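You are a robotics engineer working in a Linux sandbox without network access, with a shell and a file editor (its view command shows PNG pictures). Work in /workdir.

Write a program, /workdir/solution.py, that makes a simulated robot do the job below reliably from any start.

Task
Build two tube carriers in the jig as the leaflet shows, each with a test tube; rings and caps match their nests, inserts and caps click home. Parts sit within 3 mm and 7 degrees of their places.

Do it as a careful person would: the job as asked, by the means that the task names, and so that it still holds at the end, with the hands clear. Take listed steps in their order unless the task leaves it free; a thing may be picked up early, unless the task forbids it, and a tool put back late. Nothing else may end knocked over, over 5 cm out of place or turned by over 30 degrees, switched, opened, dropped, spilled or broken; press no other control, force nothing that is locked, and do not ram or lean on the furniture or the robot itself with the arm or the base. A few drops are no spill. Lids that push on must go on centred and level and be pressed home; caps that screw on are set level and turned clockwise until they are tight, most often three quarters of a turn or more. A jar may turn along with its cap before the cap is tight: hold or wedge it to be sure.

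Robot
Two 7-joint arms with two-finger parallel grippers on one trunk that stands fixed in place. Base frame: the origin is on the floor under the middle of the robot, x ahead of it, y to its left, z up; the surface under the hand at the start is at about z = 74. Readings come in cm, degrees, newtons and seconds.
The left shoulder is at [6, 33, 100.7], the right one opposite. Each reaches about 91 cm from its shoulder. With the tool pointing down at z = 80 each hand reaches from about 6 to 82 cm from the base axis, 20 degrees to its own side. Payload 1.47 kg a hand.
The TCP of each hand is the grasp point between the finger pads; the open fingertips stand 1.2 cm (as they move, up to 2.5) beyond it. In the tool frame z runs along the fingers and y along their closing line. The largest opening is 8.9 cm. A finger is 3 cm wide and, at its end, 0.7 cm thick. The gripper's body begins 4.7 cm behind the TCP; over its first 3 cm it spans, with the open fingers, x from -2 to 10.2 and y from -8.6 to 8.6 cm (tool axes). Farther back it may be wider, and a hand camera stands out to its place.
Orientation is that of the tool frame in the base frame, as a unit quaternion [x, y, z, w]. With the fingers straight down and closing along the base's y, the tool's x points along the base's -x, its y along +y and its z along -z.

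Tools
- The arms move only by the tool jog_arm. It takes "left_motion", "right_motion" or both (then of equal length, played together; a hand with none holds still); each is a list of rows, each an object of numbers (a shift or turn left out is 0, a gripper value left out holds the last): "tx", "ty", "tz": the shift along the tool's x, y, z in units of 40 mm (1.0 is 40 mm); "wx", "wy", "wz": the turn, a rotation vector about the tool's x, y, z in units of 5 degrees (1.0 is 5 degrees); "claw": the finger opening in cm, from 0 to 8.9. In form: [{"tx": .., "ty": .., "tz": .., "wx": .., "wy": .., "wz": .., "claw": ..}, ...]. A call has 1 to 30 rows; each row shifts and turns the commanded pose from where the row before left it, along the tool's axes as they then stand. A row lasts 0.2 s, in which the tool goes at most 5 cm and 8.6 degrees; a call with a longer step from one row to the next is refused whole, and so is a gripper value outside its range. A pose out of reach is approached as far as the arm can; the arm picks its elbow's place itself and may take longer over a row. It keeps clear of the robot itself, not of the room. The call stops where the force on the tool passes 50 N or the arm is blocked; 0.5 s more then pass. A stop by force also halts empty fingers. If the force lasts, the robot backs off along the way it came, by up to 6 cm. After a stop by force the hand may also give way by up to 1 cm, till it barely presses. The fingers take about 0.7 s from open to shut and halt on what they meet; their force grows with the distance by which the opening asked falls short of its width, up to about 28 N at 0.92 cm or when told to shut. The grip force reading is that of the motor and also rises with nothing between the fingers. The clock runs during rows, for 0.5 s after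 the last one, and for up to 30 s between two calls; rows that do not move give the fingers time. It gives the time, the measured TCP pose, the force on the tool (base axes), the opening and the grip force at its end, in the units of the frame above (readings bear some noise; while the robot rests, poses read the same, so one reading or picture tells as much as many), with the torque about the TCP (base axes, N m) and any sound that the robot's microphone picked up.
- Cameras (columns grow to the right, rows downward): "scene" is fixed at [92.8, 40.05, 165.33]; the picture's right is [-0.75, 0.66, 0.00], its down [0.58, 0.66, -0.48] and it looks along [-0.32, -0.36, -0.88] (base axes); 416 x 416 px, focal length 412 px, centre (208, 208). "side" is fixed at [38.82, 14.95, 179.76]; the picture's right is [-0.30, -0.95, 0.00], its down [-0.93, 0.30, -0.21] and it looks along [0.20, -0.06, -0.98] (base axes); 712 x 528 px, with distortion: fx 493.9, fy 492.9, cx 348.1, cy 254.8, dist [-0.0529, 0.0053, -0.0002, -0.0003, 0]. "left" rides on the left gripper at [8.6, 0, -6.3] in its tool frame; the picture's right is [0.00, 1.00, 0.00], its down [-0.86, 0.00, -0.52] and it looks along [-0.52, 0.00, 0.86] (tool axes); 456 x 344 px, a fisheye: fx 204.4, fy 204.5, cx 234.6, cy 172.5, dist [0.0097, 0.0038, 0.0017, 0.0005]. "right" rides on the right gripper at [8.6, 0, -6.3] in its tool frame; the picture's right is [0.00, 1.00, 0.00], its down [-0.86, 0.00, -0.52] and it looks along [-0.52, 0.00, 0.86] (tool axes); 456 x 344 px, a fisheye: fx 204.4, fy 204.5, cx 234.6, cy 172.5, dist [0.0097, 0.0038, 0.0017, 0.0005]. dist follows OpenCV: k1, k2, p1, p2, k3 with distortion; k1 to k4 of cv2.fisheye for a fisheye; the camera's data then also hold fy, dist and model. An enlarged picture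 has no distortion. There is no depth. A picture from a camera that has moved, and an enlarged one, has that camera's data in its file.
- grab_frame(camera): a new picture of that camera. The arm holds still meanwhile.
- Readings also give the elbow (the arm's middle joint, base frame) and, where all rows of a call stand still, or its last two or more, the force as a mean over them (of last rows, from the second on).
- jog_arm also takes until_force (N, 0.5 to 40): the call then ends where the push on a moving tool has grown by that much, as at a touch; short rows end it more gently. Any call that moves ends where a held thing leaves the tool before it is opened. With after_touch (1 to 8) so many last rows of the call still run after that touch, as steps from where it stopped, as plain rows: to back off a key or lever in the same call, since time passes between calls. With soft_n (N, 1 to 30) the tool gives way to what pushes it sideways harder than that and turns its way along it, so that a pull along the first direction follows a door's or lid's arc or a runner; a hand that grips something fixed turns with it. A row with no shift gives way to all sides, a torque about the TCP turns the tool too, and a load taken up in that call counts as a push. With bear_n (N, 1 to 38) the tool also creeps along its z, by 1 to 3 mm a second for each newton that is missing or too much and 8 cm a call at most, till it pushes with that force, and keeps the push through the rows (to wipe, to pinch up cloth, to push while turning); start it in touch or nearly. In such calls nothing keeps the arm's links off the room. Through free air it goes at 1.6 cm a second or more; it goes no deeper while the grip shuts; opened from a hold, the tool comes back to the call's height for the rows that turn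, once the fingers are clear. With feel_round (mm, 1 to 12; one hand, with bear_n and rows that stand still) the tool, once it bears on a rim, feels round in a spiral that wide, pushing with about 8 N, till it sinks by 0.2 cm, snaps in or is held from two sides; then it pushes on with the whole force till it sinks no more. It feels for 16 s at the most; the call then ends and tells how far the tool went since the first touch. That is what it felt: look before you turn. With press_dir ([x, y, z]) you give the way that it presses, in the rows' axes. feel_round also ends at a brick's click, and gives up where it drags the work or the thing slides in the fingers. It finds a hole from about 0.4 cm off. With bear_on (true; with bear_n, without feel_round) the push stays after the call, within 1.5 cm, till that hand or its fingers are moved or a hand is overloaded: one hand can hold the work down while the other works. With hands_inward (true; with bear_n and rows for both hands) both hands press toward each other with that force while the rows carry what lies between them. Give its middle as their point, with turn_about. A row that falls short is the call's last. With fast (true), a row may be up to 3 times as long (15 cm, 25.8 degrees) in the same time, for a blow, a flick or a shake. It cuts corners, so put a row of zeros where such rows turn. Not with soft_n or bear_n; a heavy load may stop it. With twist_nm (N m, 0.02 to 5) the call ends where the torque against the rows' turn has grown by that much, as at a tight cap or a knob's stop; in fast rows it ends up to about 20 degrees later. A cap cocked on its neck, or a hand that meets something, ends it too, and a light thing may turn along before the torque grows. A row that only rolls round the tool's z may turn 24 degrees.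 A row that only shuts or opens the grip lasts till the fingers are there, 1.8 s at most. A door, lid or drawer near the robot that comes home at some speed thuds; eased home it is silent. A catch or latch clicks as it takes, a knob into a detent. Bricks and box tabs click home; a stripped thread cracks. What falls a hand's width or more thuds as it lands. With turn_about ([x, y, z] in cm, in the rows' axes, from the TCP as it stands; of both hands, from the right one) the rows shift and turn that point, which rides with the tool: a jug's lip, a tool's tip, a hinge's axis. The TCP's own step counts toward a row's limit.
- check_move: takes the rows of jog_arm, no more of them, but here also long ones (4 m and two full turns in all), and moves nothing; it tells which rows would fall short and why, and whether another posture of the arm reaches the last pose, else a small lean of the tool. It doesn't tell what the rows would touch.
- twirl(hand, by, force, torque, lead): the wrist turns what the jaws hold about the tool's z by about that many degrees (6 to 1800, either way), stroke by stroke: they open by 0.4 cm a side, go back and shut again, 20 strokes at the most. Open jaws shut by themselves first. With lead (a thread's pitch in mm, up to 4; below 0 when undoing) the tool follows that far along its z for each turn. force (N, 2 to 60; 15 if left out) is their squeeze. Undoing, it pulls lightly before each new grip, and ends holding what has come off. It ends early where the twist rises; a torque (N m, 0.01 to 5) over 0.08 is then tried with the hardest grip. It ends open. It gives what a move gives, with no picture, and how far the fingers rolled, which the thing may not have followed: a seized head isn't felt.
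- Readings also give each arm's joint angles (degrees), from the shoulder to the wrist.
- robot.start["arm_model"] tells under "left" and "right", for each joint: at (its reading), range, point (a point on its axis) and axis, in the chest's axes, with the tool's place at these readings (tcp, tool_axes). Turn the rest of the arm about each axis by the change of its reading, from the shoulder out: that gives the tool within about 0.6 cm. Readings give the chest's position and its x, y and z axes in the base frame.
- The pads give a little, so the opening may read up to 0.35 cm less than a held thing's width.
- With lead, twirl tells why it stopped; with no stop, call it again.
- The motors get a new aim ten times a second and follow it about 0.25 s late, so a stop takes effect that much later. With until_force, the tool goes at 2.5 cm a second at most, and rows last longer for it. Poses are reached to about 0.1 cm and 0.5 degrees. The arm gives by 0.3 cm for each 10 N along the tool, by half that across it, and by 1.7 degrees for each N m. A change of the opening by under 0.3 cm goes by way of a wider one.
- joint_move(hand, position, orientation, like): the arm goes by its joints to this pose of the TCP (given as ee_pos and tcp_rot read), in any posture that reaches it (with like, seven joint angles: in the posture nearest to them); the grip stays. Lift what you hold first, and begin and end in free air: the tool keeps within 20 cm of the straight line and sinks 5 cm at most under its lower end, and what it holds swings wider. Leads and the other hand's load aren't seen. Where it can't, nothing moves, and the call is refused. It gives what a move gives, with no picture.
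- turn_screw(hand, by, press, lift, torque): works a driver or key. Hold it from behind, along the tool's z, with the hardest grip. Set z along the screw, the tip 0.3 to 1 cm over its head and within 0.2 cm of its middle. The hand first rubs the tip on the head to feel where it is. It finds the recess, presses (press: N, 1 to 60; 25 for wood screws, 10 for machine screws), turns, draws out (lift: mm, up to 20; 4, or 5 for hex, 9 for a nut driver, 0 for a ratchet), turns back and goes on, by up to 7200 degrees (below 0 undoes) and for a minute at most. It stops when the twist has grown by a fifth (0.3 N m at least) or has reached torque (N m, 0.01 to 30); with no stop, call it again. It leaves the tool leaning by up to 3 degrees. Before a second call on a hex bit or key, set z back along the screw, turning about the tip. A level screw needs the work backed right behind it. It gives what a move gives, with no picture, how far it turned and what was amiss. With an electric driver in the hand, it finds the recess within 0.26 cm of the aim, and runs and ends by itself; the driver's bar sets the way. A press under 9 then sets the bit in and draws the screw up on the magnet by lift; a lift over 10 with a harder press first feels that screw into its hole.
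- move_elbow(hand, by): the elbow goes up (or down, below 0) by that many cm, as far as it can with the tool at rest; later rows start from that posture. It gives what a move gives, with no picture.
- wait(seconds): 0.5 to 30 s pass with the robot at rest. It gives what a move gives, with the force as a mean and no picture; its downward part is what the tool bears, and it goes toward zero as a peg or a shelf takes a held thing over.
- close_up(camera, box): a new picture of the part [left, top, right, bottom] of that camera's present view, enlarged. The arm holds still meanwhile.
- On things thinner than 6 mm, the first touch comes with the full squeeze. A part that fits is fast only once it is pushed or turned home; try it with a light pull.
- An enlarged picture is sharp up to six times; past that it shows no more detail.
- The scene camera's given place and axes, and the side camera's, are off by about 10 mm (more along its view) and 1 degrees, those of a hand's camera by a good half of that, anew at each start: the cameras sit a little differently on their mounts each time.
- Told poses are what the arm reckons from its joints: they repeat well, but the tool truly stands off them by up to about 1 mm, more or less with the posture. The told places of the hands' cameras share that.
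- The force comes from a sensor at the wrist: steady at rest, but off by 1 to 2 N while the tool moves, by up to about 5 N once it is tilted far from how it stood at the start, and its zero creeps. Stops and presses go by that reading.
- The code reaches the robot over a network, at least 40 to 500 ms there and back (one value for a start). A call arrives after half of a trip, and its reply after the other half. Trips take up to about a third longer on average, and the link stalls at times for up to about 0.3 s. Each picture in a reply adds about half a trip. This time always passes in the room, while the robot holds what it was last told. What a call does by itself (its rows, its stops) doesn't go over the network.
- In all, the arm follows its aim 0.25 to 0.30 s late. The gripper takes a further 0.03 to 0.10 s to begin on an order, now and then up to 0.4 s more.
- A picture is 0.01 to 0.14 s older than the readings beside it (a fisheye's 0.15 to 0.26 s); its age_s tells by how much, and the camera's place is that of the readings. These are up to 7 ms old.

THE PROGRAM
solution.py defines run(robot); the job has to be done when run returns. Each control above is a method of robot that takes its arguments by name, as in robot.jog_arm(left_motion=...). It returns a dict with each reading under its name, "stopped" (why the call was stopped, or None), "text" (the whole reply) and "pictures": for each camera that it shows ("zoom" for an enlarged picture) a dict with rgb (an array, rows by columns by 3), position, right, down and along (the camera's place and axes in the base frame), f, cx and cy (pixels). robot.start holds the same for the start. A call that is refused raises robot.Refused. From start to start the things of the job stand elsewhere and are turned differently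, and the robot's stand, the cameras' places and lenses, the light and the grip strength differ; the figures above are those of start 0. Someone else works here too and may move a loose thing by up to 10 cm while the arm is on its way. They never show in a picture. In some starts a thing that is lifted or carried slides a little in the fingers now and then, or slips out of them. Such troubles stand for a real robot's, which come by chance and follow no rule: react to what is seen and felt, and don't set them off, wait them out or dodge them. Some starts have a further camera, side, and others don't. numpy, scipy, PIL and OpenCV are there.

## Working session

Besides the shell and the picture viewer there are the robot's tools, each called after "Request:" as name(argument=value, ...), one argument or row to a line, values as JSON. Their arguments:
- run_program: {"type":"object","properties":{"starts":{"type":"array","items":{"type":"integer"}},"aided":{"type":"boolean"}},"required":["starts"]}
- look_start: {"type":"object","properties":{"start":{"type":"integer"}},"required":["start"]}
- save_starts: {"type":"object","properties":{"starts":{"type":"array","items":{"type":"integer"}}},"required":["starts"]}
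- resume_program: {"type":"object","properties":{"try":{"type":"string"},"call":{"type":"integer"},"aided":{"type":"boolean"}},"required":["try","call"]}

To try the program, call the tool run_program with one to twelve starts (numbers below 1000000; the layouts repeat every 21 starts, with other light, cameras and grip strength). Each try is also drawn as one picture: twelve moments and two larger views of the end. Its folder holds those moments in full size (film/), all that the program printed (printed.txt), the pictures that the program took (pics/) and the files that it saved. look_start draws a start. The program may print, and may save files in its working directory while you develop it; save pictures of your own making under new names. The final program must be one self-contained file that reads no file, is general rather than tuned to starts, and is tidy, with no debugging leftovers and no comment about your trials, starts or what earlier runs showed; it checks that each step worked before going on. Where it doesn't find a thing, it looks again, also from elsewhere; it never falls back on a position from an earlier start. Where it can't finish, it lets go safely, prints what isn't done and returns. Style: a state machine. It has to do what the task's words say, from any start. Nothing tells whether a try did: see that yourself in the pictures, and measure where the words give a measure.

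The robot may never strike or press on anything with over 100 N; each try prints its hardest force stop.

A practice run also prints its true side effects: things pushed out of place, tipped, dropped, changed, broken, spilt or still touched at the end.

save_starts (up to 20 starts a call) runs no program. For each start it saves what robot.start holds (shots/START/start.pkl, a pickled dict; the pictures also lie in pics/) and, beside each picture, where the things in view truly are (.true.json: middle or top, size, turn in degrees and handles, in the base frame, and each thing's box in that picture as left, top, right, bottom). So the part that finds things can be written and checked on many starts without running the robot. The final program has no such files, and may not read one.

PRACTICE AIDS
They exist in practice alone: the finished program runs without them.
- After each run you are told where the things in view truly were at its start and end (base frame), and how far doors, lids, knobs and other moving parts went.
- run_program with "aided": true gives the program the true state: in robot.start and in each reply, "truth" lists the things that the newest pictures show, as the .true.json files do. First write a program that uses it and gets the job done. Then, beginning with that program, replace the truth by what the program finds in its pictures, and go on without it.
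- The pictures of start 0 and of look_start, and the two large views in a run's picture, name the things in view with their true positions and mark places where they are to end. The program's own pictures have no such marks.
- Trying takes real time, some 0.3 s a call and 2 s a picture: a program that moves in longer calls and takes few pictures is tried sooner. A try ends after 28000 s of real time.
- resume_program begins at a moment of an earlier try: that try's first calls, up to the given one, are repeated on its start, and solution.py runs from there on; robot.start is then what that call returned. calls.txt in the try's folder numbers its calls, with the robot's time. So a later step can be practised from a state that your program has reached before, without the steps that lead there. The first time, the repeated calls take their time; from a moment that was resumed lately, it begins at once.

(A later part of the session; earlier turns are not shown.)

```bash
cd /workdir && cat src/30_view.py src/40_hand.py
```

```text
# ---------------------------------------------------------------- pictures

COLOURS = {
    "table": lambda warm, green, light: (abs(warm) < 0.1) & (abs(green) < 0.08),
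    "white": lambda warm, green, light: (abs(warm - 0.26) < 0.19) & (abs(green) < 0.14) & (light > -0.5),
    "shaded white": lambda warm, green, light: (abs(warm - 0.26) < 0.19) & (abs(green) < 0.14) & (light > -0.95),
    "steel": lambda warm, green, light: (abs(warm - 0.2) < 0.22) & (abs(green) < 0.14),
    "black": lambda warm, green, light: (abs(warm - 0.2) < 0.22) & (abs(green) < 0.14) & (light < -0.1),
    "red": lambda warm, green, light: (warm > 0.6) & (green < -0.2),
    "yellow": lambda warm, green, light: (warm > 0.5) & (green > 0.03),
    "blue": lambda warm, green, light: warm < -0.16,
}


@dataclass
class Camera:
    """What has been learnt about a hand camera: its mount's error (shift, turn) and how it renders the table."""

    mount: np.ndarray = field(default_factory=lambda: np.zeros(6))
    table_colour: np.ndarray = None


class View:
    """One picture of a hand camera, with the camera's pose corrected by its mount's error."""

    def __init__(self, picture, camera, blockers=()):
        self.camera = camera
        self.rgb = np.asarray(picture["rgb"])
        self.size = np.array(self.rgb.shape[1::-1])
        self.told_eye = np.array(picture["position"], float)
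        told = np.column_stack([picture["right"], picture["down"], picture["along"]])
        self.told_axes = Rotation.from_matrix(told).as_matrix()
        self.focal = np.array([picture["f"], picture.get("fy", picture["f"])], float)
        self.centre = np.array([picture["cx"], picture["cy"]], float) - 0.5
        self.bend = np.array(picture["dist"], float) if picture.get("model") == "fisheye" else None
        self.blockers = list(blockers)
        self.correct(camera.mount)
        self.smooth = cv2.GaussianBlur(np.sqrt(self.rgb.astype(np.float32) + 8), (0, 0), 0.8)
        self._slopes = {}

    def correct(self, mount):
        self.eye = self.told_eye + self.told_axes @ mount[:3]
        self.axes = self.told_axes @ Rotation.from_rotvec(mount[3:]).as_matrix()

    def _bent(self, angle):
        return angle * (1 + sum(k * angle ** (2 * i + 2) for i, k in enumerate(self.bend)))

    def project(self, points):
        p = (points - self.eye) @ self.axes
        if self.bend is None:
            return self.centre + self.focal * p[..., :2] / np.maximum(p[..., 2:], 1e-3)
        off = np.maximum(np.linalg.norm(p[..., :2], axis=-1, keepdims=True), 1e-9)
        return self.centre + self.focal * p[..., :2] / off * self._bent(np.arctan2(off, p[..., 2:]))

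    def rays(self, pixels):
        p = (np.asarray(pixels, float) - self.centre) / self.focal
        if self.bend is None:
            return unit(np.concatenate([p, np.ones_like(p[..., :1])], -1)) @ self.axes.T
        off = np.maximum(np.linalg.norm(p, axis=-1, keepdims=True), 1e-9)
        angle = off
        for _ in range(5):
            angle = angle * off / self._bent(angle)
        return np.concatenate([p / off * np.sin(angle), np.cos(angle)], -1) @ self.axes.T

    def on_level(self, pixels, height):
        """Where the pixels' rays meet the horizontal plane at this height."""
        rays = self.rays(pixels)
        return self.eye + rays * (height - self.eye[2]) / np.minimum(rays[..., 2:], -1e-3)

    def pixel_size(self, point):
        """The length that one pixel covers at the point."""
        across = frame_about(unit(point - self.eye), self.axes[:, 0]).T[:2] * 0.1
        return 0.1 / np.linalg.norm(self.project(point + across) - self.project(point), axis=1).mean()

    def shows(self, points, blockers=(), margin=3):
        pixels = self.project(points)
        shown = ((pixels >= margin) & (pixels <= self.size - 1 - margin)).all(-1)
        for blocker in [*self.blockers, *blockers]:
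            shown &= ~blocker.hides(points, self.eye)
        return shown

    def sample(self, image, pixels):
        pixels = np.asarray(pixels, np.float32)
        grid = pixels if pixels.ndim == 3 else pixels[None]
        values = cv2.remap(image, grid, None, cv2.INTER_LINEAR, borderMode=cv2.BORDER_REPLICATE)
        return values if pixels.ndim == 3 else values[0]

    def tints(self, pixels):
        """How much warmer, greener and lighter than the table the pixels are, as logarithms."""
        ratio = np.log(self.sample(self.smooth, pixels) ** 2 / (self.camera.table_colour + 8))
        red, green, blue = np.moveaxis(ratio, -1, 0)
        return red - blue, green - (red + blue) / 2, (red + green + blue) / 3

    def coloured(self, pixels, colour):
        return COLOURS[colour](*self.tints(pixels))

    def slopes(self, shrink):
        """Edge directions as double-angle vectors of length 0 to 1, and the slope of the picture's grain."""
        if shrink not in self._slopes:
            image = self.smooth
            if shrink > 1:
                image = image[:len(image) // shrink * shrink, :image.shape[1] // shrink * shrink]
                image = cv2.resize(image, None, fx=1 / shrink, fy=1 / shrink, interpolation=cv2.INTER_AREA)
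                image = cv2.GaussianBlur(image, (0, 0), 0.7)
            gx, gy = cv2.Scharr(image, -1, 1, 0) / 32, cv2.Scharr(image, -1, 0, 1) / 32
            xx, yy, xy = (gx * gx).sum(2), (gy * gy).sum(2), (gx * gy).sum(2)
            power = xx + yy + 1e-9
            grain = max(float(np.sqrt(np.percentile(power[power > 1e-6], 40))), 0.02)
            strength = np.sqrt(power) / (np.sqrt(power) + 4 * grain) / power
            self._slopes[shrink] = np.dstack([(xx - yy) * strength, 2 * xy * strength]), grain
        return self._slopes[shrink]

    def slopes_beside(self, colour, shrink):
        """The edge directions, weakened where the picture has nothing of this colour."""
        if (colour, shrink) not in self._slopes:
            slopes = self.slopes(shrink)[0]
            pixels = (np.indices(slopes.shape[1::-1]).T + 0.5) * shrink - 0.5
            near = cv2.dilate(self.coloured(pixels, colour).astype(np.uint8), np.ones((5, 5), np.uint8))
            self._slopes[colour, shrink] = slopes * np.float32(0.3 + 0.7 * near[..., None])
        return self._slopes[colour, shrink]


@dataclass
class Fit:
    """A solid as fitted to a picture. `quality` is the share of its edges in view that the picture bears out."""

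    solid: Solid
    quality: float
    in_view: float
    information: np.ndarray


def outline(view, solid, blockers=(), pitch=4.0):
    """The solid's edge points that the view shows, their normals in the picture, their weights and their share."""
    points, tangents, weights = solid.edges(view.eye, pitch * view.pixel_size(solid.middle))
    shown = view.shows(points, blockers)
    share = weights[shown].sum() / max(weights.sum(), 1e-9)
    points, tangents, weights = points[shown], tangents[shown], weights[shown]
    along = view.project(points + 0.01 * tangents) - view.project(points)
    length = np.linalg.norm(along, axis=1)
    weights = weights * np.minimum(length / 0.01 * view.pixel_size(solid.middle), 1)
    normals = unit(along[:, ::-1] * [1, -1])
    alike = (normals @ normals.T) ** 8 @ weights
    return points, normals, weights * (alike.mean() / (alike + 1e-9)) ** 0.8 if len(points) else weights, share


def slide(view, solid, reach, blockers=(), peaks=1, cell=0.03, colour=None):
    """Slides the solid's outline over the picture by up to `reach` and returns (score, solid) at the best matches."""
    pixel = view.pixel_size(solid.middle)
    shrink = int(np.clip(cell / pixel + 0.5, 1, 100 * cell))
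    points, normals, weights, _ = outline(view, solid, blockers, 2.5 * shrink)
    if len(points) < 8:
        return []
    slopes = view.slopes_beside(colour, shrink) if colour else view.slopes(shrink)[0]
    span = int(reach / pixel / shrink) + 1
    padded = cv2.copyMakeBorder(slopes, *[span + 1] * 4, cv2.BORDER_CONSTANT)
    cells = np.round((view.project(points) + 0.5) / shrink - 0.5).astype(int)
    corner = cells.min(0)
    pattern = np.zeros((*(cells.max(0) - corner + 1)[::-1], 2), np.float32)
    double = np.column_stack([normals[:, 0] ** 2 - normals[:, 1] ** 2, 2 * normals.prod(1)])
    np.add.at(pattern, tuple((cells - corner).T[::-1]), double * weights[:, None] / weights.sum())
    (x, y), (rows, columns) = corner + 1, pattern.shape[:2]
    scores = cv2.matchTemplate(padded[y:y + rows + 2 * span, x:x + columns + 2 * span], pattern, cv2.TM_CCORR)
    found = []
    for _ in range(peaks):
        _, score, _, best = cv2.minMaxLoc(scores)
        cv2.circle(scores, best, 3, -1.0, -1)
        pixels = view.project(solid.middle) + (np.array(best) - span) * shrink
        found.append((score, solid.moved(view.on_level(pixels, solid.middle[2]) - solid.middle)))
    return found


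def nearest_edges(view, pixels, normals, width):
    """For each pixel, how far along its normal the best edge lies, and how sure that is (0 to 1)."""
    span = int(2.2 * width) + 2
    steps = np.arange(-span, span + 1)
    lines = pixels[:, None] + steps[None, :, None] * normals[:, None]
    along = normals[:, None, ::-1] * [1.2, -1.2]
    colours = sum(view.sample(view.smooth, lines + side * along) for side in (-1, 0, 1)) / 3
    slope = np.linalg.norm(colours[:, 2:] - colours[:, :-2], axis=2) / 2
    left, middle, right = slope[:, :-2], slope[:, 1:-1], slope[:, 2:]
    offsets = steps[2:-2] + np.clip(0.5 * (right - left) / np.maximum(2 * middle - left - right, 1e-6), -0.5, 0.5)
    grain = view.slopes(1)[1]
    sure = np.where((middle >= left) & (middle > right), middle ** 2 / (middle ** 2 + (2.2 * grain) ** 2), 0)
    best = (sure * np.sqrt(middle) * np.exp(-0.5 * (offsets / width) ** 2)).argmax(1)[:, None]
    return np.take_along_axis(offsets, best, 1)[:, 0], np.take_along_axis(sure, best, 1)[:, 0]


def refine(view, solid, spread, blockers=(), axes=np.eye(3), expected=None, widths=(3, 2.2, 1.6, 1.2, 1.0, 1.0)):
    """Fits the solid to the edges near its outline.

    `spread` tells how far it may be from `expected`: three shifts along and three turns about `axes`.
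    """
    expected = expected or solid
    prior = 1 / (np.array(spread, float) * ([1] * 3 + [np.pi / 180] * 3) + 1e-6) ** 2
    pixel = view.pixel_size(solid.middle)
    pitch, slack = float(np.clip(0.05 / pixel, 1.5, 4)), max(0.022 / pixel, 1.0)
    for turn, width in enumerate(slack * np.array(widths)):
        if turn % 3 == 0:
            points, normals, weights, share = outline(view, solid, blockers, pitch)
            if len(points) < 8:
                return Fit(solid, 0.0, 0.0, np.eye(3))
        pixels = view.project(points)
        offsets, sure = nearest_edges(view, pixels, normals, width)
        pull = np.column_stack([((view.project(points + 0.01 * e) - pixels) * normals).sum(1) / 0.01 for e in np.eye(3)])
        rates = np.hstack([pull @ axes, np.cross(points - solid.middle, pull) @ axes])
        strayed = np.concatenate([(solid.middle - expected.middle) @ axes, np.cross(expected.axis, solid.axis) @ axes])
        step = np.zeros(6)
        for _ in range(3):
            trust = weights * sure / (1 + ((offsets - rates @ step) / (0.7 * width)) ** 2) ** 2
            trust = trust * min(1.0, 40 / max(trust.sum(), 1e-9))
            information = rates.T @ (rates * trust[:, None])
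            step = np.linalg.solve(information + np.diag(prior), rates.T @ (trust * offsets) - prior * strayed)
        rotation, middle = Rotation.from_rotvec(axes @ step[3:]), solid.middle
        points = middle + axes @ step[:3] + rotation.apply(points - middle)
        solid = Solid(solid.shape, middle + axes @ step[:3] + rotation.apply(solid.base - middle), rotation.apply(solid.axis))
    borne = sure * np.exp(-0.5 * ((offsets - rates @ step) / (0.9 * slack)) ** 2)
    return Fit(solid, float(weights @ borne / weights.sum()), float(share), axes @ information[:3, :3] @ axes.T)


# ---------------------------------------------------------------- hands

PAD = 1.5            # half the width of a finger
RELEASE = 1.0        # how much wider than a part the fingers open to let it go


def tip_depth(opening):
    """How far the fingertips stand beyond the TCP at this opening."""
    return float(np.interp(opening, [0, 2, 3, 4, 5, 7, 8.9], [2.5, 2.55, 2.53, 2.45, 2.33, 1.9, 1.25]))


def finger_boxes(opening):
    tip, half = tip_depth(opening), opening / 2
    knuckle = 5.3 + 0.4 * opening
    one_side = [([-PAD, half, tip - 4.2], [PAD, half + 0.7, tip]),
                ([-PAD, half, -4.7], [PAD, half + 1.5, tip - 1.0]),
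                ([-1.3, half, -8.5], [1.3, (half + knuckle) / 2 + 0.9, tip - 4.6]),
                ([-1.3, half, -8.5], [1.3, knuckle, tip - 5.6])]
    mirrored = [([a[0], -b[1], a[2]], [b[0], -a[1], b[2]]) for a, b in one_side]
    return np.array(one_side + mirrored)


def hand_boxes(opening):
    """Boxes round the fingers, the gripper's body, the camera with its boom and the wrist, in the tool's frame."""
    rest = [([-2.9, -5.3, -10], [2.9, 5.3, -4.4]), ([-6.1, -2.1, -12], [0, 2.1, -7.9]),
            ([7.4, -1.5, -10], [11.0, 1.5, -6.2]), ([2, -0.7, -13], [8, 0.7, -8.2]), ([-5, -5.3, -30], [5, 5.3, -10])]
    return np.concatenate([finger_boxes(opening), np.array(rest, float)])


def tool_axes(heading, tilt):
    """The tool's axes with a level closing line. The camera looks along `heading`; a tilt below 0 raises it."""
    ahead, angle = level(heading), np.radians(tilt)
    z = np.sin(angle) * ahead - np.cos(angle) * UP
    x = -np.cos(angle) * ahead - np.sin(angle) * UP
    return np.column_stack([x, np.cross(z, x), z])


@dataclass
class Pose:
    """A pose of the tool."""

    point: np.ndarray
    heading: float
    tilt: float

    @property
    def axes(self):
        return tool_axes(self.heading, self.tilt)

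    def moved(self, shift):
        return Pose(self.point + shift, self.heading, self.tilt)


def into_tool(solid, point, axes):
    return Solid(solid.shape, (solid.base - point) @ axes, solid.axis @ axes)


def out_of_tool(solid, point, axes):
    return Solid(solid.shape, point + axes @ solid.base, axes @ solid.axis)


class Link:
    """The connection to the robot, its newest readings and the sounds that it has heard."""

    def __init__(self, robot):
        self.robot, self.readings, self.sounds = robot, robot.start, []

    def note(self, readings):
        self.readings = readings
        self.sounds += re.findall(r"\w+", str(readings.get("heard") or ""))

    def play(self, motions, **limits):
        """Plays the rows of one hand or of both. Tells whether they ran through without a stop."""
        count = max(map(len, motions.values()))
        for first in range(0, count, 30):
            rows = {f"{side}_motion": (rows + [{}] * count)[first:min(first + 30, count)] for side, rows in motions.items()}
            self.note(self.robot.jog_arm(**rows, **limits))
            if self.readings["stopped"]:
                return False
        return True


class Arm:
    """The kinematics of an arm."""

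    def __init__(self, model, chest):
        self.zero, self.hinges = np.array(model["at"]), unit(model["axis"])
        self.pivots, self.tcp = np.array(model["point"]) + chest, np.array(model["tcp"]) + chest
        self.tool = np.array(model["tool_axes"]).T

    def forward(self, joints):
        """The TCP, the tool's axes, and the joints' pivots and axes at these angles."""
        turn, shift, pivots, hinges = np.eye(3), np.zeros(3), [], []
        steps = Rotation.from_rotvec(self.hinges * np.radians(joints - self.zero)[:, None]).as_matrix()
        for pivot, hinge, step in zip(self.pivots, self.hinges, steps):
            pivots.append(turn @ pivot + shift)
            hinges.append(turn @ hinge)
            turn, shift = turn @ step, shift + turn @ (pivot - step @ pivot)
        return turn @ self.tcp + shift, turn @ self.tool, np.array(pivots), np.array(hinges)

    def follow(self, joints, poses, free=np.ones(7)):
        """The joint angles at each pose when the free joints move as little as they can, as the robot has them do."""
        joints, course = np.array(joints, float), []
        for pose in poses:
            for _ in range(8):
                point, axes, pivots, hinges = self.forward(joints)
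                error = np.concatenate([pose.point - point, 30 * Rotation.from_matrix(pose.axes @ axes.T).as_rotvec()])
                if np.linalg.norm(error) < 0.05:
                    break
                rates = np.vstack([np.cross(hinges, point - pivots).T, 30 * hinges.T]) * free
                step = rates.T @ np.linalg.solve(rates @ rates.T + 0.5 * np.eye(6), error)
                joints = joints + np.degrees(step) * min(1.0, 3 / np.linalg.norm(error))
            course.append(joints)
        return np.array(course)


class Hand:
    """One arm with its gripper and camera."""

    MAX_TWIST = 145

    def __init__(self, link, side):
        self.link, self.side = link, side
        self.sign = 1 if side == "left" else -1
        start = link.robot.start
        self.arm = arm = Arm(start["arm_model"][side], np.array(start["chest position"]))
        self.shoulder, elbow, wrist = arm.pivots[1::2]
        self.span = np.linalg.norm(elbow - self.shoulder) + np.linalg.norm(wrist - elbow)
        self.wrist_back = (arm.tcp - wrist) @ arm.tool[:, 2]
        self.wrist_aside = np.linalg.norm(np.cross(arm.tcp - wrist, arm.tool[:, 2]))
        self.roll_sign = -np.sign(arm.hinges[6] @ arm.tool[:, 2])
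        spot = np.array([44.0, 46.0 * self.sign, TABLE + 26])
        self.rest = Pose(spot, self.bearing(spot) + 180, 0)
        self.camera = Camera()
        self.lens = View(start["pictures"][side], self.camera)
        self.lens_mount = ((self.lens.told_eye - self.point) @ self.axes, self.axes.T @ self.lens.told_axes)

    def read(self, name):
        return self.link.readings[f"{self.side}_{name}"]

    @property
    def point(self):
        return np.array(self.read("ee_pos"), float)

    @property
    def axes(self):
        return Rotation.from_quat(self.read("tcp_rot")).as_matrix()

    @property
    def opening(self):
        return float(self.read("width"))

    @property
    def joints(self):
        return np.array(self.read("joint angles"), float)

    @property
    def pose(self):
        x, y, z = self.axes.T
        return Pose(self.point, heading_of(y) - 90, np.degrees(np.arctan2(-x[2], -z[2])))

    def bearing(self, point):
        return heading_of(point - self.shoulder)

    def twist(self, pose):
        """About the angle of the wrist's last joint in this pose: 0 with the camera on the far side."""
        return wrap(pose.heading - self.bearing(pose.point) - 180)

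    def slack(self, pose):
        """How much farther the arm could stretch in this pose."""
        z = pose.axes[:, 2]
        to_wrist = pose.point - self.wrist_back * z - self.shoulder
        along = to_wrist @ z
        return self.span - np.hypot(along, np.linalg.norm(to_wrist - along * z) - self.wrist_aside)

    def reaches(self, pose, spare=1.0):
        outward = (pose.point - self.wrist_back * pose.axes[:, 2] - self.shoulder) @ level(self.bearing(pose.point))
        return self.slack(pose) > spare and abs(self.twist(pose)) < self.MAX_TWIST and outward > 18

    def is_at(self, pose):
        return np.linalg.norm(self.point - pose.point) < 0.5 and np.trace(self.axes.T @ pose.axes) > 2.998

    def strain(self, joints, poses):
        """How near to their ends the joints that roll come on the way through the poses: their largest angle."""
        way = [pose for start, goal in zip(poses, poses[1:]) for pose in self.route(start, goal)[::-2][::-1]]
        return (abs(self.arm.follow(joints, way))[:, ::2] - [0, 0, 0, 20]).max()

    def posture(self, pose, roll):
        """The joint angles for the pose with the upper arm rolled by this much."""
        guess = [-self.sign * self.bearing(pose.point) - roll, 0, roll, 110, 0, 60, self.roll_sign * self.twist(pose)]
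        return self.arm.follow(guess, [pose] * 10, free=np.arange(7) != 2)[-1]

    def take_posture(self, pose, joints):
        with suppress(self.link.robot.Refused):
            self.link.note(self.link.robot.joint_move(hand=self.side, position=pose.point.tolist(), like=joints.tolist(),
                                                      orientation=Rotation.from_matrix(pose.axes).as_quat().tolist()))

    def route(self, start, goal):
        """Poses on the way to the goal, with the wrist turning within its range and the arm within its reach."""
        twist, joint = self.twist(start), self.roll_sign * self.joints[6]
        if abs(twist) > self.MAX_TWIST + 2:
            twist = joint + wrap(twist - joint)
        first = twist + self.bearing(start.point) + 180
        last = self.twist(goal) + self.bearing(goal.point) + 180
        rows = max(np.linalg.norm(goal.point - start.point) / 4.2, np.hypot(last - first, goal.tilt - start.tilt) / 7.8)
        poses = []
        for share in ramp(rows):
            pose = Pose(start.point + share * (goal.point - start.point), first + share * (last - first),
                        start.tilt + share * (goal.tilt - start.tilt))
            poses.append(self.drawn_in(pose, start, goal))
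        return poses

    def drawn_in(self, pose, start, goal):
        """The pose, nearer to the shoulder if the arm would be more stretched there than it need be on its way."""
        short = min(self.slack(start), self.slack(goal), 1.0) - self.slack(pose)
        return pose.moved(-1.1 * max(short, 0) * level(self.bearing(pose.point)))

    def rows(self, poses, opening=None):
        """The rows of jog_arm that lead from the present pose through these poses."""
        point, axes, rows = self.point, self.axes, []
        for pose in poses:
            turn = Rotation.from_matrix(axes.T @ pose.axes).as_rotvec()
            shift = pose.point - point
            count = int(max(np.linalg.norm(shift) / 4.9, np.degrees(np.linalg.norm(turn)) / 8.5)) + 1
            for _ in range(count):
                rows.append(row(shift / count @ axes, turn / count))
                axes = axes @ Rotation.from_rotvec(turn / count).as_matrix()
            point = pose.point
        if opening is not None:
            rows[-1 if opening > self.opening else len(rows) // 2]["claw"] = float(np.clip(opening, 0, 8.9))
        return rows

    def play(self, rows, **limits):
        return self.link.play({self.side: rows}, **limits)

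    def shift(self, *ways, step=2.0, **limits):
        """Moves straight along each of the ways in turn, without turning. Tells whether it got through."""
        shares = [np.diff(ramp(np.linalg.norm(way) / step), prepend=0) for way in ways]
        return self.play([row(share * way @ self.axes) for way, some in zip(ways, shares) for share in some], **limits)

    def grip(self, opening):
        self.play([{"claw": float(np.clip(opening, 0, 8.9))}])

    def fingers(self):
        margin = np.array([0.1, 0.03, 0.1])
        return [Block(self.point, self.axes, low - margin, high + margin) for low, high in finger_boxes(self.opening + 0.1)]

    def look(self, points=None):
        """A new picture: the camera's whole view, or the part of it round the points, enlarged."""
        if points is None:
            picture = self.link.robot.grab_frame(camera=self.side)["pictures"][self.side]
        else:
            self.lens.told_eye = self.point + self.axes @ self.lens_mount[0]
            self.lens.told_axes = self.axes @ self.lens_mount[1]
            self.lens.correct(self.camera.mount)
            pixels = np.clip(self.lens.project(np.asarray(points)), 0, self.lens.size - 1)
            half = np.maximum((pixels.max(0) - pixels.min(0)) / 2, 36)
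            middle = np.clip((pixels.max(0) + pixels.min(0)) / 2, half, self.lens.size - half)
            box = [int(v) for v in np.concatenate([middle - half, middle + half])]
            picture = self.link.robot.close_up(camera=self.side, box=box)["pictures"]["zoom"]
        return View(picture, self.camera, self.fingers())


def row(shift, turn=np.zeros(3)):
    """A row of jog_arm for a shift (cm) and a turn (radians) in the tool's frame."""
    return dict(zip(("tx", "ty", "tz", "wx", "wy", "wz"), map(float, [*shift / 4, *np.degrees(turn) / 5])))


def ramp(rows):
    """Shares of the way, row by row, for a move of `rows` rows at full speed that starts and ends gently."""
    count = int(np.ceil(rows))
    speeds = np.ones(1) if rows < 0.35 else np.array([0.45, *[1.0] * max(count - 1, 0), 0.55])
    return np.cumsum(speeds) / speeds.sum()


def straight(start, goal, step):
    """Poses along a straight line, about `step` apart."""
    turn = wrap(goal.heading - start.heading)
    return [Pose(start.point + share * (goal.point - start.point), start.heading + share * turn,
                 start.tilt + share * (goal.tilt - start.tilt))
            for share in ramp(np.linalg.norm(goal.point - start.point) / step)]
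```

```bash
cd /workdir && cat src/70_builder.py
```

```text
# ---------------------------------------------------------------- the job

SEARCH_ORDER = ("insert", "marker ring", "cap", "body", "foot", "ballast ring", "tube")
# Survey stops: the cameras' x, the left one's y, the right one's y, and the stretch of x that they picture.
TILES = ((38, 42, -14, 30, 64), (58, 42, -14, 59, 94), (58, 14, -42, 59, 94), (38, 14, -42, 30, 64))
# Views of the jig that calibrate a camera: the wrist's twist, the tool's tilt and the distance.
CALIBRATION_VIEWS = ((0, -20, 28), (-75, 0, 21), (0, -31, 20), (75, 0, 21))
HOVER = 4.0


class State(Enum):
    SURVEY = auto()       # picture the whole bench
    CALIBRATE = auto()    # measure the hand cameras' mounts against the nests
    SEARCH = auto()       # find the parts that are not accounted for
    CHOOSE = auto()       # pick the next step of the leaflet and plan its trip
    INSPECT = auto()      # look at the part from just above
    GRASP = auto()
    CARRY = auto()
    ALIGN = auto()        # measure the held part against what it fits onto
    SEAT = auto()
    SET_DOWN = auto()     # put the part on the table, to take it in a better way
    CHECK = auto()        # see that the released part sits in its place
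    PRESS = auto()        # push home a part that is in its place but has not clicked
    STRAIGHTEN = auto()   # stand up a tube that leans in its insert
    LOOK_ROUND = auto()   # picture the place where a part went missing
    REVIEW = auto()       # see where the jig is and that all that was put in is still there
    FINISH = auto()
    DONE = auto()


class Builder:
    """The state machine. Each state is the method of its name, which returns the next state."""

    def __init__(self, robot):
        self.link, self.bench = Link(robot), Bench()
        self.hands = [Hand(self.link, "left"), Hand(self.link, "right")]
        self.hand = self.hands[0]
        self.views, self.calibrated, self.surveys, self.looks = [], False, 0, []
        self.part = self.kind = self.nest = self.plan = self.held = self.aim = self.lost_at = None
        self.attempts, self.visits, self.misses = Counter(), Counter(), []
        self.reviewed, self.in_doubt, self.felt_home, self.trouble = False, False, False, None

    def run(self):
        state = State.SURVEY
        while state is not State.DONE:
            self.visits[state] += 1
            try:
                state = getattr(self, state.name.lower())()
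            except self.link.robot.Refused as refusal:
                state = State.DONE if state is State.FINISH else self.give_up(f"the robot refused a call: {refusal}")

    def give_up(self, trouble):
        self.trouble = trouble
        return State.FINISH

    # ------------------------------------------------------------ moving about

    def travel(self, goal, opening=None):
        """Takes the working hand to the goal: high over everything when it is empty, low when it holds a part."""
        hand = self.hand
        boxes = boxes_for(hand.opening, max(hand.opening, opening or 0), self.held)
        near = apart(hand.point, goal.point) < 5
        headroom = 1.8 if self.held or near else 9.0
        hand.play(hand.rows(path(hand, self.bench, goal, boxes, headroom), opening) + [{}])
        return hand.is_at(goal)

    def park(self):
        hand = self.hand
        if not hand.is_at(hand.rest) and not self.travel(hand.rest):
            hand.shift(max(TABLE + 20 - hand.point[2], 0) * UP)
            hand.take_posture(hand.rest, hand.posture(hand.rest, 0))

    def work_with(self, hand, *goals):
        """Makes this the working hand, with the other one out of its way and its own joints ready for the goals."""
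        self.hand = self.hands[hand is self.hands[0]]
        self.park()
        self.hand = hand
        goals = [goal.moved(3 * UP) for goal in goals]
        if hand.strain(hand.joints, [hand.pose, *goals]) > 95:
            self.park()
            postures = [hand.posture(hand.rest, roll) for roll in (0, -15, 15, -30, 30, -45, 45)]
            hand.take_posture(hand.rest, min(postures, key=lambda joints: max(hand.strain(joints, [hand.rest, *goals]), 70)))

    def look_at(self, place, radius, twist=0, tilt=-12, distance=21):
        """A picture round the place from above, or None if no hand gets there."""
        for hand in sorted(self.hands, key=lambda h: apart(h.shoulder, place) - 8 * (h is self.hand)):
            pose = viewpoint(hand, self.bench, place, twist, tilt, distance)
            if pose:
                self.work_with(hand, pose)
                self.travel(pose, 8.9)
                return hand.look(np.vstack([circle(radius, 0, 1.0) + place, place + 5 * UP]))
        return None

    def look_close(self, *solids, margin=0.9):
        points = np.vstack([solid.skin() for solid in solids])
        return self.hand.look(np.vstack([points + margin * way for way in (*np.eye(3)[:2], *-np.eye(3)[:2])]))

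    # ------------------------------------------------------------ finding things

    def survey(self):
        if self.surveys >= 4:
            return self.give_up("the jig was not found" if not self.bench.nests else "a part was not found")
        offset = np.array([0, (0, 4, -4, 2)[self.surveys], self.surveys])
        self.surveys += 1
        for self.hand in self.hands if self.views else []:
            self.park()
            self.hand.take_posture(self.hand.rest, self.hand.posture(self.hand.rest, 0))
        self.views = []
        for x, *ys, near, far in TILES:
            goals = [Pose(np.array([x - 4.1, y, TABLE + 27]) + offset, 180, -31) for y in ys]
            self.link.play({hand.side: hand.rows(hand.route(hand.pose, goal), 8.9) for hand, goal in zip(self.hands, goals)})
            for hand, goal in zip(self.hands, goals):
                corners = itertools.product(np.linspace(near, far, 3), goal.point[1] + np.array([-18, 0, 18]), [TABLE])
                self.views.append(hand.look(list(corners)))
        if self.calibrated:
            return State.SEARCH
        for hand in self.hands:
            pixels = [view.rgb.reshape(-1, 3) for view in self.views if view.camera is hand.camera]
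            hand.camera.table_colour = np.median(np.vstack(pixels), axis=0)
        self.bench.nests = []
        self.bench.chart(self.views)
        self.bench.nests = find_nests(self.views, self.bench)
        return State.CALIBRATE if self.bench.nests else State.SURVEY

    def calibrate(self):
        nests = self.bench.nests
        for hand in self.hands:
            poses = [viewpoint(hand, self.bench, self.bench.jig.origin + JIG_TOP * UP, *view) for view in CALIBRATION_VIEWS]
            poses, sightings, misfit = [pose for pose in poses if pose], [], np.inf
            self.work_with(hand, *poses)
            for pose in poses:
                if self.travel(pose):
                    reach, depths = (1.2, (-0.4, 0, 0.4)) if sightings else (3.0, np.arange(-2.4, 2.5, 0.6))
                    view = self.look_close(*(nest.solid for nest in nests), margin=reach)
                    fits = [locate(view, nest.solid, nest.colour, reach, [0.5, 0.5, 0.8, 1, 1, 0], depths=depths) for nest in nests]
                    sightings += [(view, nest, fit) for nest, fit in zip(nests, fits) if fit.quality > SURE]
                    misfit = fit_mount(hand.camera, sightings, nests)
            if len(sightings) < 5 or misfit > 3 + 2 * self.surveys:
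                return State.SURVEY
        for view in self.views:
            view.correct(view.camera.mount)
        self.bench.chart(self.views)
        self.bench.holders = find_holders(self.views, self.bench)
        self.calibrated, self.surveys = True, 1
        return State.SEARCH

    def missing(self):
        """The kinds and colours of the parts that are not accounted for."""
        parts = self.bench.loose + [part for nest in self.bench.nests for part in nest.parts.values()]
        wanted = Counter((name, KINDS[name].colour_for(nest.colour)) for name in SEARCH_ORDER for nest in self.bench.nests)
        return wanted - Counter((part.kind.name, part.colour) for part in parts)

    def search(self):
        doubts = self.scan(lambda kind: [None])
        if self.surveys != 1 or self.lost_at is not None:
            doubts += self.scan(toppled_poses) + self.hunches()
        self.resolve(doubts)
        return State.SURVEY if self.missing() and self.surveys < 2 else State.CHOOSE

    def scan(self, postures):
        """Adopts the missing parts that the views clearly show upright, and lists (quality, name, colour, place) for the doubtful ones."""
        doubts = []
        for name, colour in self.missing():
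            for poses in postures(KINDS[name]):
                for fit in search(self.views, self.bench, KINDS[name].shape, colour, poses, known=self.bench.solids()):
                    if fit.quality > SURE and poses is None and not self.bench.jig.covers(fit.solid.middle):
                        self.adopt(name, colour, fit.solid)
                    elif fit.quality > POSSIBLE / (1 + (self.surveys > 2)):
                        doubts.append((fit.quality, name, colour, fit.solid.middle))
        return doubts

    def hunches(self):
        """Places worth a close look although the views show nothing there: where a part went missing, and the nests."""
        bench, doubts = self.bench, []
        for name, colour in self.missing() if self.lost_at is not None else []:
            places = [np.array([*self.lost_at[:2], bench.floor(self.lost_at) + 1])]
            if bench.jig.covers(self.lost_at, 4) or self.surveys > 1:
                places += [nest.solid.at(height) for nest in bench.nests for height in (1, KINDS[name].seat + 2)]
            doubts += [(SURE - 0.01 * apart(place, self.lost_at), name, colour, place) for place in places]
        return doubts

    def adopt(self, name, colour, solid):
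        if self.missing()[name, colour] and not any(overlap(solid.shape, solid.middle, part.solid, 1.0) for part in self.bench.loose):
            self.bench.loose.append(Part(KINDS[name], colour, solid))

    def resolve(self, doubts):
        """Takes a closer look at the most promising places, as long as such parts are missing."""
        def earlier_looks(name, place, first=0):
            return sum(name == other and np.linalg.norm(place - there) < 2.5 for other, there in self.looks[first:])

        first, budget = len(self.looks), Counter()
        for _, name, colour, place in sorted(doubts, key=lambda doubt: 0.15 * earlier_looks(doubt[1], doubt[3]) - doubt[0]):
            taken = any(overlap(KINDS[name].shape, place, part.solid, 1.2) for part in self.bench.loose)
            if self.missing()[name, colour] and budget[name, colour] < 4 and not taken and not earlier_looks(name, place, first):
                solid = self.examine(KINDS[name], colour, place, (0, -60, 60, 110, -110)[earlier_looks(name, place) % 5])
                budget[name, colour] += 1
                self.looks.append((name, place))
                if solid:
                    self.adopt(name, colour, solid)

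    def examine(self, kind, colour, place, twist):
        """The pose of a part near the place, if a look from one side finds it and one from another side bears that out."""
        view = self.look_at(place, 6.0, twist, -4)
        fit = view and identify(view, self.bench, kind, colour, place)
        if not fit or fit.quality < FAIR:
            return None
        for other_twist in sorted((twist - 75, twist + 75), key=abs):
            other = self.look_at(fit.solid.middle, 4.5, np.clip(other_twist, -130, 130), -4)
            second = other and corroborate(other, self.bench, kind, colour, fit.solid, view.eye)
            if second and second.quality > LIKELY and fit.quality * second.quality > 0.23:
                return second.solid
        return fit.solid if fit.quality > CLEAR else None

    def lose(self, place):
        """Gives up the belief about where the part is."""
        if self.part in self.bench.loose:
            self.bench.loose.remove(self.part)
        self.held, self.lost_at, self.surveys = None, np.array([*place[:2], TABLE]), 0
        return State.LOOK_ROUND

    def look_round(self):
        views = [self.look_at(self.lost_at, 15, twist, -28, 29) for twist in (0, 70)]
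        self.views = [view for view in views if view]
        return State.SEARCH

    # ------------------------------------------------------------ fetching a part

    def steps_left(self):
        return [(kind, nest) for kind in KINDS.values() for nest in self.bench.nests if kind.name not in nest.parts]

    def choose(self):
        bench, steps = self.bench, self.steps_left()
        self.visits.clear()
        if self.in_doubt or not (steps or self.reviewed):
            return State.REVIEW
        if not steps:
            return State.FINISH
        kind = steps[0][0]
        self.attempts[kind.name] += 1
        if self.attempts[kind.name] > 20:
            return self.give_up(f"a {kind.name} could not be put in")
        jobs = [(part, nest) for other, nest in steps for part in bench.loose
                if other is kind is part.kind and part.colour == kind.colour_for(nest.colour)]
        if not jobs:
            return State.SURVEY
        on_jig = [(part, nest) for part, nest in jobs if bench.jig.covers(part.solid.middle)]
        neighbours = [(other, None) for other in bench.loose if any(0 < apart(other.solid.middle, part.solid.middle) < 7 for part, _ in jobs)]
        for some in (on_jig, jobs, neighbours):
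            self.plan = None
            for part, nest in some:
                self.plan = plan_trip(self.hands, bench, part, nest, self.plan)
            if self.plan:
                self.part, self.kind, self.nest = self.plan.part, self.plan.part.kind, self.plan.nest
                return State.INSPECT
        return self.give_up(f"no hand can take the {jobs[0][0]}")

    def inspect(self):
        plan, part, expected = self.plan, self.part, self.part.solid
        self.work_with(plan.hand, plan.grasp, plan.put)
        if not self.travel(plan.grasp.moved(HOVER * UP), plan.opening):
            part.tried.append(plan.grasp)
            return State.CHOOSE
        resting = expected.skin()[:, 2].min() < self.bench.floor(expected.middle) + 0.05
        upright = resting and expected.axis[2] > 0.999
        view = self.look_close(expected, margin=1.3)
        spread = [0.3, 0.3, 0.02 if resting else 0.3, *([0, 0, 0] if upright else [4, 4, 8])]
        fit = locate(view, expected, part.colour, 1.1, spread, self.bench.blockers(expected.middle, part))
        fit.quality *= trust(view, part.kind, fit.solid)
        if fit.quality < SURE:
            other = identify(view, self.bench, part.kind, part.colour, expected.middle, part)
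            fit = max(fit, other, key=lambda one: evidence(view, one))
        if fit.quality < (LIKELY if apart(fit.solid.middle, expected.middle) < 0.8 else SURE):
            return self.lose(expected.middle)
        part.solid = solid = fit.solid
        axis = solid.axis * (np.sign(solid.axis @ expected.axis) if part.kind.symmetric else 1)
        if np.linalg.norm(solid.middle - expected.middle) > 0.8 or angle_between(axis, expected.axis) > 8:
            return State.CHOOSE
        plan.grasp = plan.grasp.moved(solid.middle - expected.middle)
        return State.GRASP

    def grasp(self):
        hand, plan, part = self.hand, self.plan, self.part
        hand.shift(plan.grasp.point - hand.point + 2.6 * UP)
        hand.shift(plan.grasp.point - hand.point, step=0.5, until_force=6)
        if hand.point[2] < plan.grasp.point[2] + 0.25:
            hand.grip(0)
            if self.holding() and hand.opening < plan.pinch.width + 0.3:
                self.held = into_tool(part.solid, hand.point, hand.axes)
                if plan.pinch.square:
                    self.held = centred(self.held.shape, self.held.middle * [1, 0, 1], unit(self.held.axis * [1, 0, 1]))
                self.bench.loose.remove(part)
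                part.tried, part.margin, self.misses, self.looks = [], 0.0, [], []
                self.link.sounds.clear()
                return State.CARRY
            hand.grip(plan.opening)
        else:
            part.margin += 0.15
        part.tried.append(plan.grasp)
        hand.shift(HOVER * UP)
        return State.CHOOSE if len(part.tried) % 4 else self.lose(part.solid.middle)

    def in_hand(self):
        return out_of_tool(self.held, self.hand.point, self.hand.axes)

    def holding(self):
        return self.hand.opening > self.plan.pinch.width - 0.45

    def dropped(self):
        """The part has left the fingers. Over its nest it may have fallen into its place."""
        place, self.felt_home = self.in_hand().middle, False
        self.let_go(2.0)
        return State.CHECK if self.plan.to_nest and apart(place, self.nest.solid.base) < 2 else self.lose(place)

    def carry(self):
        put = put_pose(self.held, self.plan.place, self.plan.put.heading, self.plan.put.tilt)
        goal = put.moved(1.5 * UP)
        if self.plan.to_nest:
            goal = hover_pose(self.hand, self.bench, self.held, put, self.nest.guide(self.kind).solid, self.kind.entry + 1.2)
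        for _ in range(3):
            arrived = self.travel(goal)
            if not self.holding():
                return self.dropped()
            if arrived:
                return State.ALIGN if self.plan.to_nest else State.SET_DOWN
            self.work_with(self.hand, goal)
        return self.give_up(f"the way with the {self.part} is blocked")

    def redirect(self, to_nest):
        """Plans anew where to put the held part: in its nest, if that is asked and can be done, or else on the table."""
        hand, plan, kind, tilt = self.hand, self.plan, self.kind, upright_tilt(self.kind, self.held)
        options = [(self.nest.seat(kind).base, tilt, self.nest)] if to_nest else []
        spot = free_place(self.hands, self.bench, self.part, self.in_hand().middle)
        options += [(spot, other, None) for other in (tilt, tilt + kind.tipping, tilt - kind.tipping, hand.pose.tilt, 0)]
        for place, tilt, nest in options:
            _, put = best_put(hand, self.bench, self.part, self.held, plan.pinch.width, place, tilt, nest, self.misses)
            if put:
                plan.place, plan.put, plan.to_nest = place, put, nest is not None
                return State.CARRY
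        return self.give_up(f"there is no room to put the {self.part} down")

    def lower_and_let_go(self):
        """Puts the held part on the surface under it and gives the pose in which it should come to rest."""
        floor = self.bench.floor(self.in_hand().middle)
        self.hand.shift((floor - self.in_hand().skin()[:, 2].min() - 0.6) * UP, step=0.2, until_force=3)
        solid = self.in_hand()
        self.let_go()
        return come_to_rest(self.kind, solid, floor)

    def set_down(self):
        self.part.solid = self.lower_and_let_go()
        self.part.spots.append(self.part.solid.middle)
        self.bench.loose.append(self.part)
        return State.CHOOSE

    def let_go(self, lift=HOVER):
        self.hand.grip(self.plan.pinch.width + RELEASE)
        self.held = None
        self.hand.shift(lift * UP)

    # ------------------------------------------------------------ putting it in

    def align(self):
        hand, kind, guide = self.hand, self.kind, self.nest.guide(self.kind)
        view = self.look_close(self.in_hand(), guide.solid)
        held = locate_held(view, hand, self.in_hand(), self.part.colour)
        if held.quality < (FAIR if np.linalg.norm(held.solid.middle - self.in_hand().middle) < 0.25 else LIKELY):
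            return self.redirect(to_nest=False)
        self.held = into_tool(held.solid, hand.point, hand.axes)
        blockers = [held.solid] + self.bench.blockers(guide.solid.middle, guide)
        lean = 2.0 if kind.guide == "tube" else 0.2
        target = locate(view, guide.solid, guide.colour, 0.7, [0.2, 0.2, 0.02, lean, lean, 0], blockers)
        if target.quality < FAIR or self.visits[State.ALIGN] > 4:
            self.in_doubt = True
            return self.redirect(to_nest=False)
        if abs(upright_tilt(kind, self.held) - hand.pose.tilt) > 3:
            return self.redirect(to_nest=True)
        self.aim = target.solid.at(self.nest.seat(kind).base[2] + kind.entry - target.solid.base[2])
        return State.SEAT

    def underside(self):
        solid = self.in_hand()
        return solid.middle - solid.axis * np.sign(solid.axis[2]) * solid.shape.height / 2

    def gap(self):
        """How far the held part is above its seat."""
        return self.underside()[2] - self.nest.seat(self.kind).base[2]

    def sink(self, force):
        self.hand.shift(-max(self.gap() + 0.03 * force + 0.4, 0.3) * UP, step=0.2, until_force=force)

    def clicked(self):
        return [sound for sound in self.link.sounds if sound in ("snap", "click", "pop")][-1:] not in ([], ["pop"])

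    def seat(self):
        hand, kind, way = self.hand, self.kind, self.aim - self.underside()
        if hand.shift(way * [1, 1, 0], (way[2] + 0.4) * UP, step=0.5, until_force=10) and self.holding():
            hand.shift((self.aim - self.underside()) * [1, 1, 0] - 0.1 * UP)
            if self.holding():
                self.sink(7)
        if self.holding() and kind.play < self.gap() < 0.35 and not self.clicked():
            self.sink(13)
        if self.holding() and kind.play < self.gap() < kind.entry + 0.25 and not self.clicked():
            hand.play([{}] * 3, bear_n=10, feel_round=3, press_dir=(-UP @ hand.axes).tolist())
            self.sink(7)
        if not self.holding():
            return self.dropped()
        self.felt_home = self.clicked() or self.gap() < kind.play + 0.1
        if self.felt_home and not kind.sways and apart(self.underside(), self.nest.solid.base) > 0.3:
            self.nest.move_to(self.underside())
        if self.felt_home or kind.clicks and self.gap() < 0.5:
            self.let_go()
            return State.CHECK
        self.misses.append(hand.pose.heading)
        hand.shift(max(kind.entry + 1.0 - self.gap(), 0.7) * UP, step=0.5)
        return self.redirect(to_nest=True) if self.holding() else self.dropped()

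    def check(self):
        kind, seat = self.kind, self.nest.seat(self.kind)
        view = self.look_close(seat)
        spread = [0.2, 0.2, 0.05 if self.felt_home else 0.3, 2, 2, 0]
        fit = locate(view, seat, self.part.colour, 0.6, spread, self.bench.blockers(seat.middle))
        placed = fit.quality > LIKELY and is_placed(kind, fit.solid, seat)
        if not placed and not (kind.clicks and self.clicked() and fit.quality > FAIR):
            self.in_doubt = True
            return self.lose(seat.middle)
        self.part.solid = fit.solid
        if kind.clicks and not self.clicked() and self.visits[State.PRESS] < 2:
            return State.PRESS
        if kind.sways and angle_between(fit.solid.axis, UP) > 2.5 and self.visits[State.STRAIGHTEN] < 3:
            return State.STRAIGHTEN
        self.part.solid, self.nest.parts[kind.name], self.reviewed = seat, self.part, False
        return State.CHOOSE

    def press(self):
        hand, shape = self.hand, self.kind.shape
        opening = max(2 * shape.radius - 1.6, 0)
        pose = grip_pose(self.part.solid.at(shape.height), 0, hand.pose.heading, 0, opening)
        self.travel(pose.moved(2 * UP), opening)
        hand.shift(pose.point - hand.point + 0.6 * UP)
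        hand.shift(-1.8 * UP, step=0.2, until_force=5 + 4 * self.visits[State.PRESS])
        hand.shift(2 * UP)
        self.let_go(2.5)
        return State.CHECK

    def straighten(self):
        hand, kind, solid = self.hand, self.kind, self.part.solid
        point, seat = solid.at(kind.grip), self.nest.seat(kind).at(kind.grip)
        pose = grip_pose(np.array([*point[:2], seat[2]]), kind.depth, hand.pose.heading, hand.pose.tilt, kind.width, 0)
        hand.shift((pose.point - hand.point) * [1, 1, 0])
        hand.shift(pose.point - hand.point, step=0.5, until_force=4)
        hand.grip(0)
        hand.shift((seat - point) * [1, 1, 0], step=0.1)
        self.let_go()
        return State.CHECK

    def review(self):
        bench, self.in_doubt, self.reviewed = self.bench, False, True
        views = [view for twist in (-45, 45) if (view := self.look_at(bench.jig.origin + 4 * UP, 8, twist, -4, 23))]
        rings = [sighting(views, bench, nest) for nest in bench.nests]
        if not all(rings):
            views = [view for twist in (0, 70) if (view := self.look_at(bench.jig.origin, 18, twist, -28, 33))]
            rings = [nest.solid for nest in find_nests(views, bench)]
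        if not rings:
            return self.give_up("the jig was not found")
        for nest, ring in zip(bench.nests, rings):
            nest.move_to(ring.base)
            for part in reversed(list(nest.parts.values())):
                if not sighting(views, bench, part):
                    del nest.parts[part.kind.name]
                elif part.kind.name != "marker ring":
                    break
        self.views, self.surveys = views, 0
        return State.SEARCH if self.missing() else State.CHOOSE

    def finish(self):
        if self.held and self.holding():
            if self.bench.jig.covers(self.in_hand().middle, 3):
                spot = free_place(self.hands, self.bench, self.part, self.in_hand().middle)
                self.travel(put_pose(self.held, spot + 1.5 * UP, self.hand.pose.heading, self.hand.pose.tilt))
            self.lower_and_let_go()
        for self.hand in self.hands:
            self.park()
        return State.DONE

    def report(self):
        left = [f"{kind.name} in the {nest.colour} nest" for kind, nest in self.steps_left()]
        if self.trouble:
            print(f"Stopped, since {self.trouble}. Not done: {', '.join(left) or 'the whole job'}.")
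        else:
            print("Both carriers are built.")


def run(robot):
    builder = Builder(robot)
    builder.run()
    builder.report()
```

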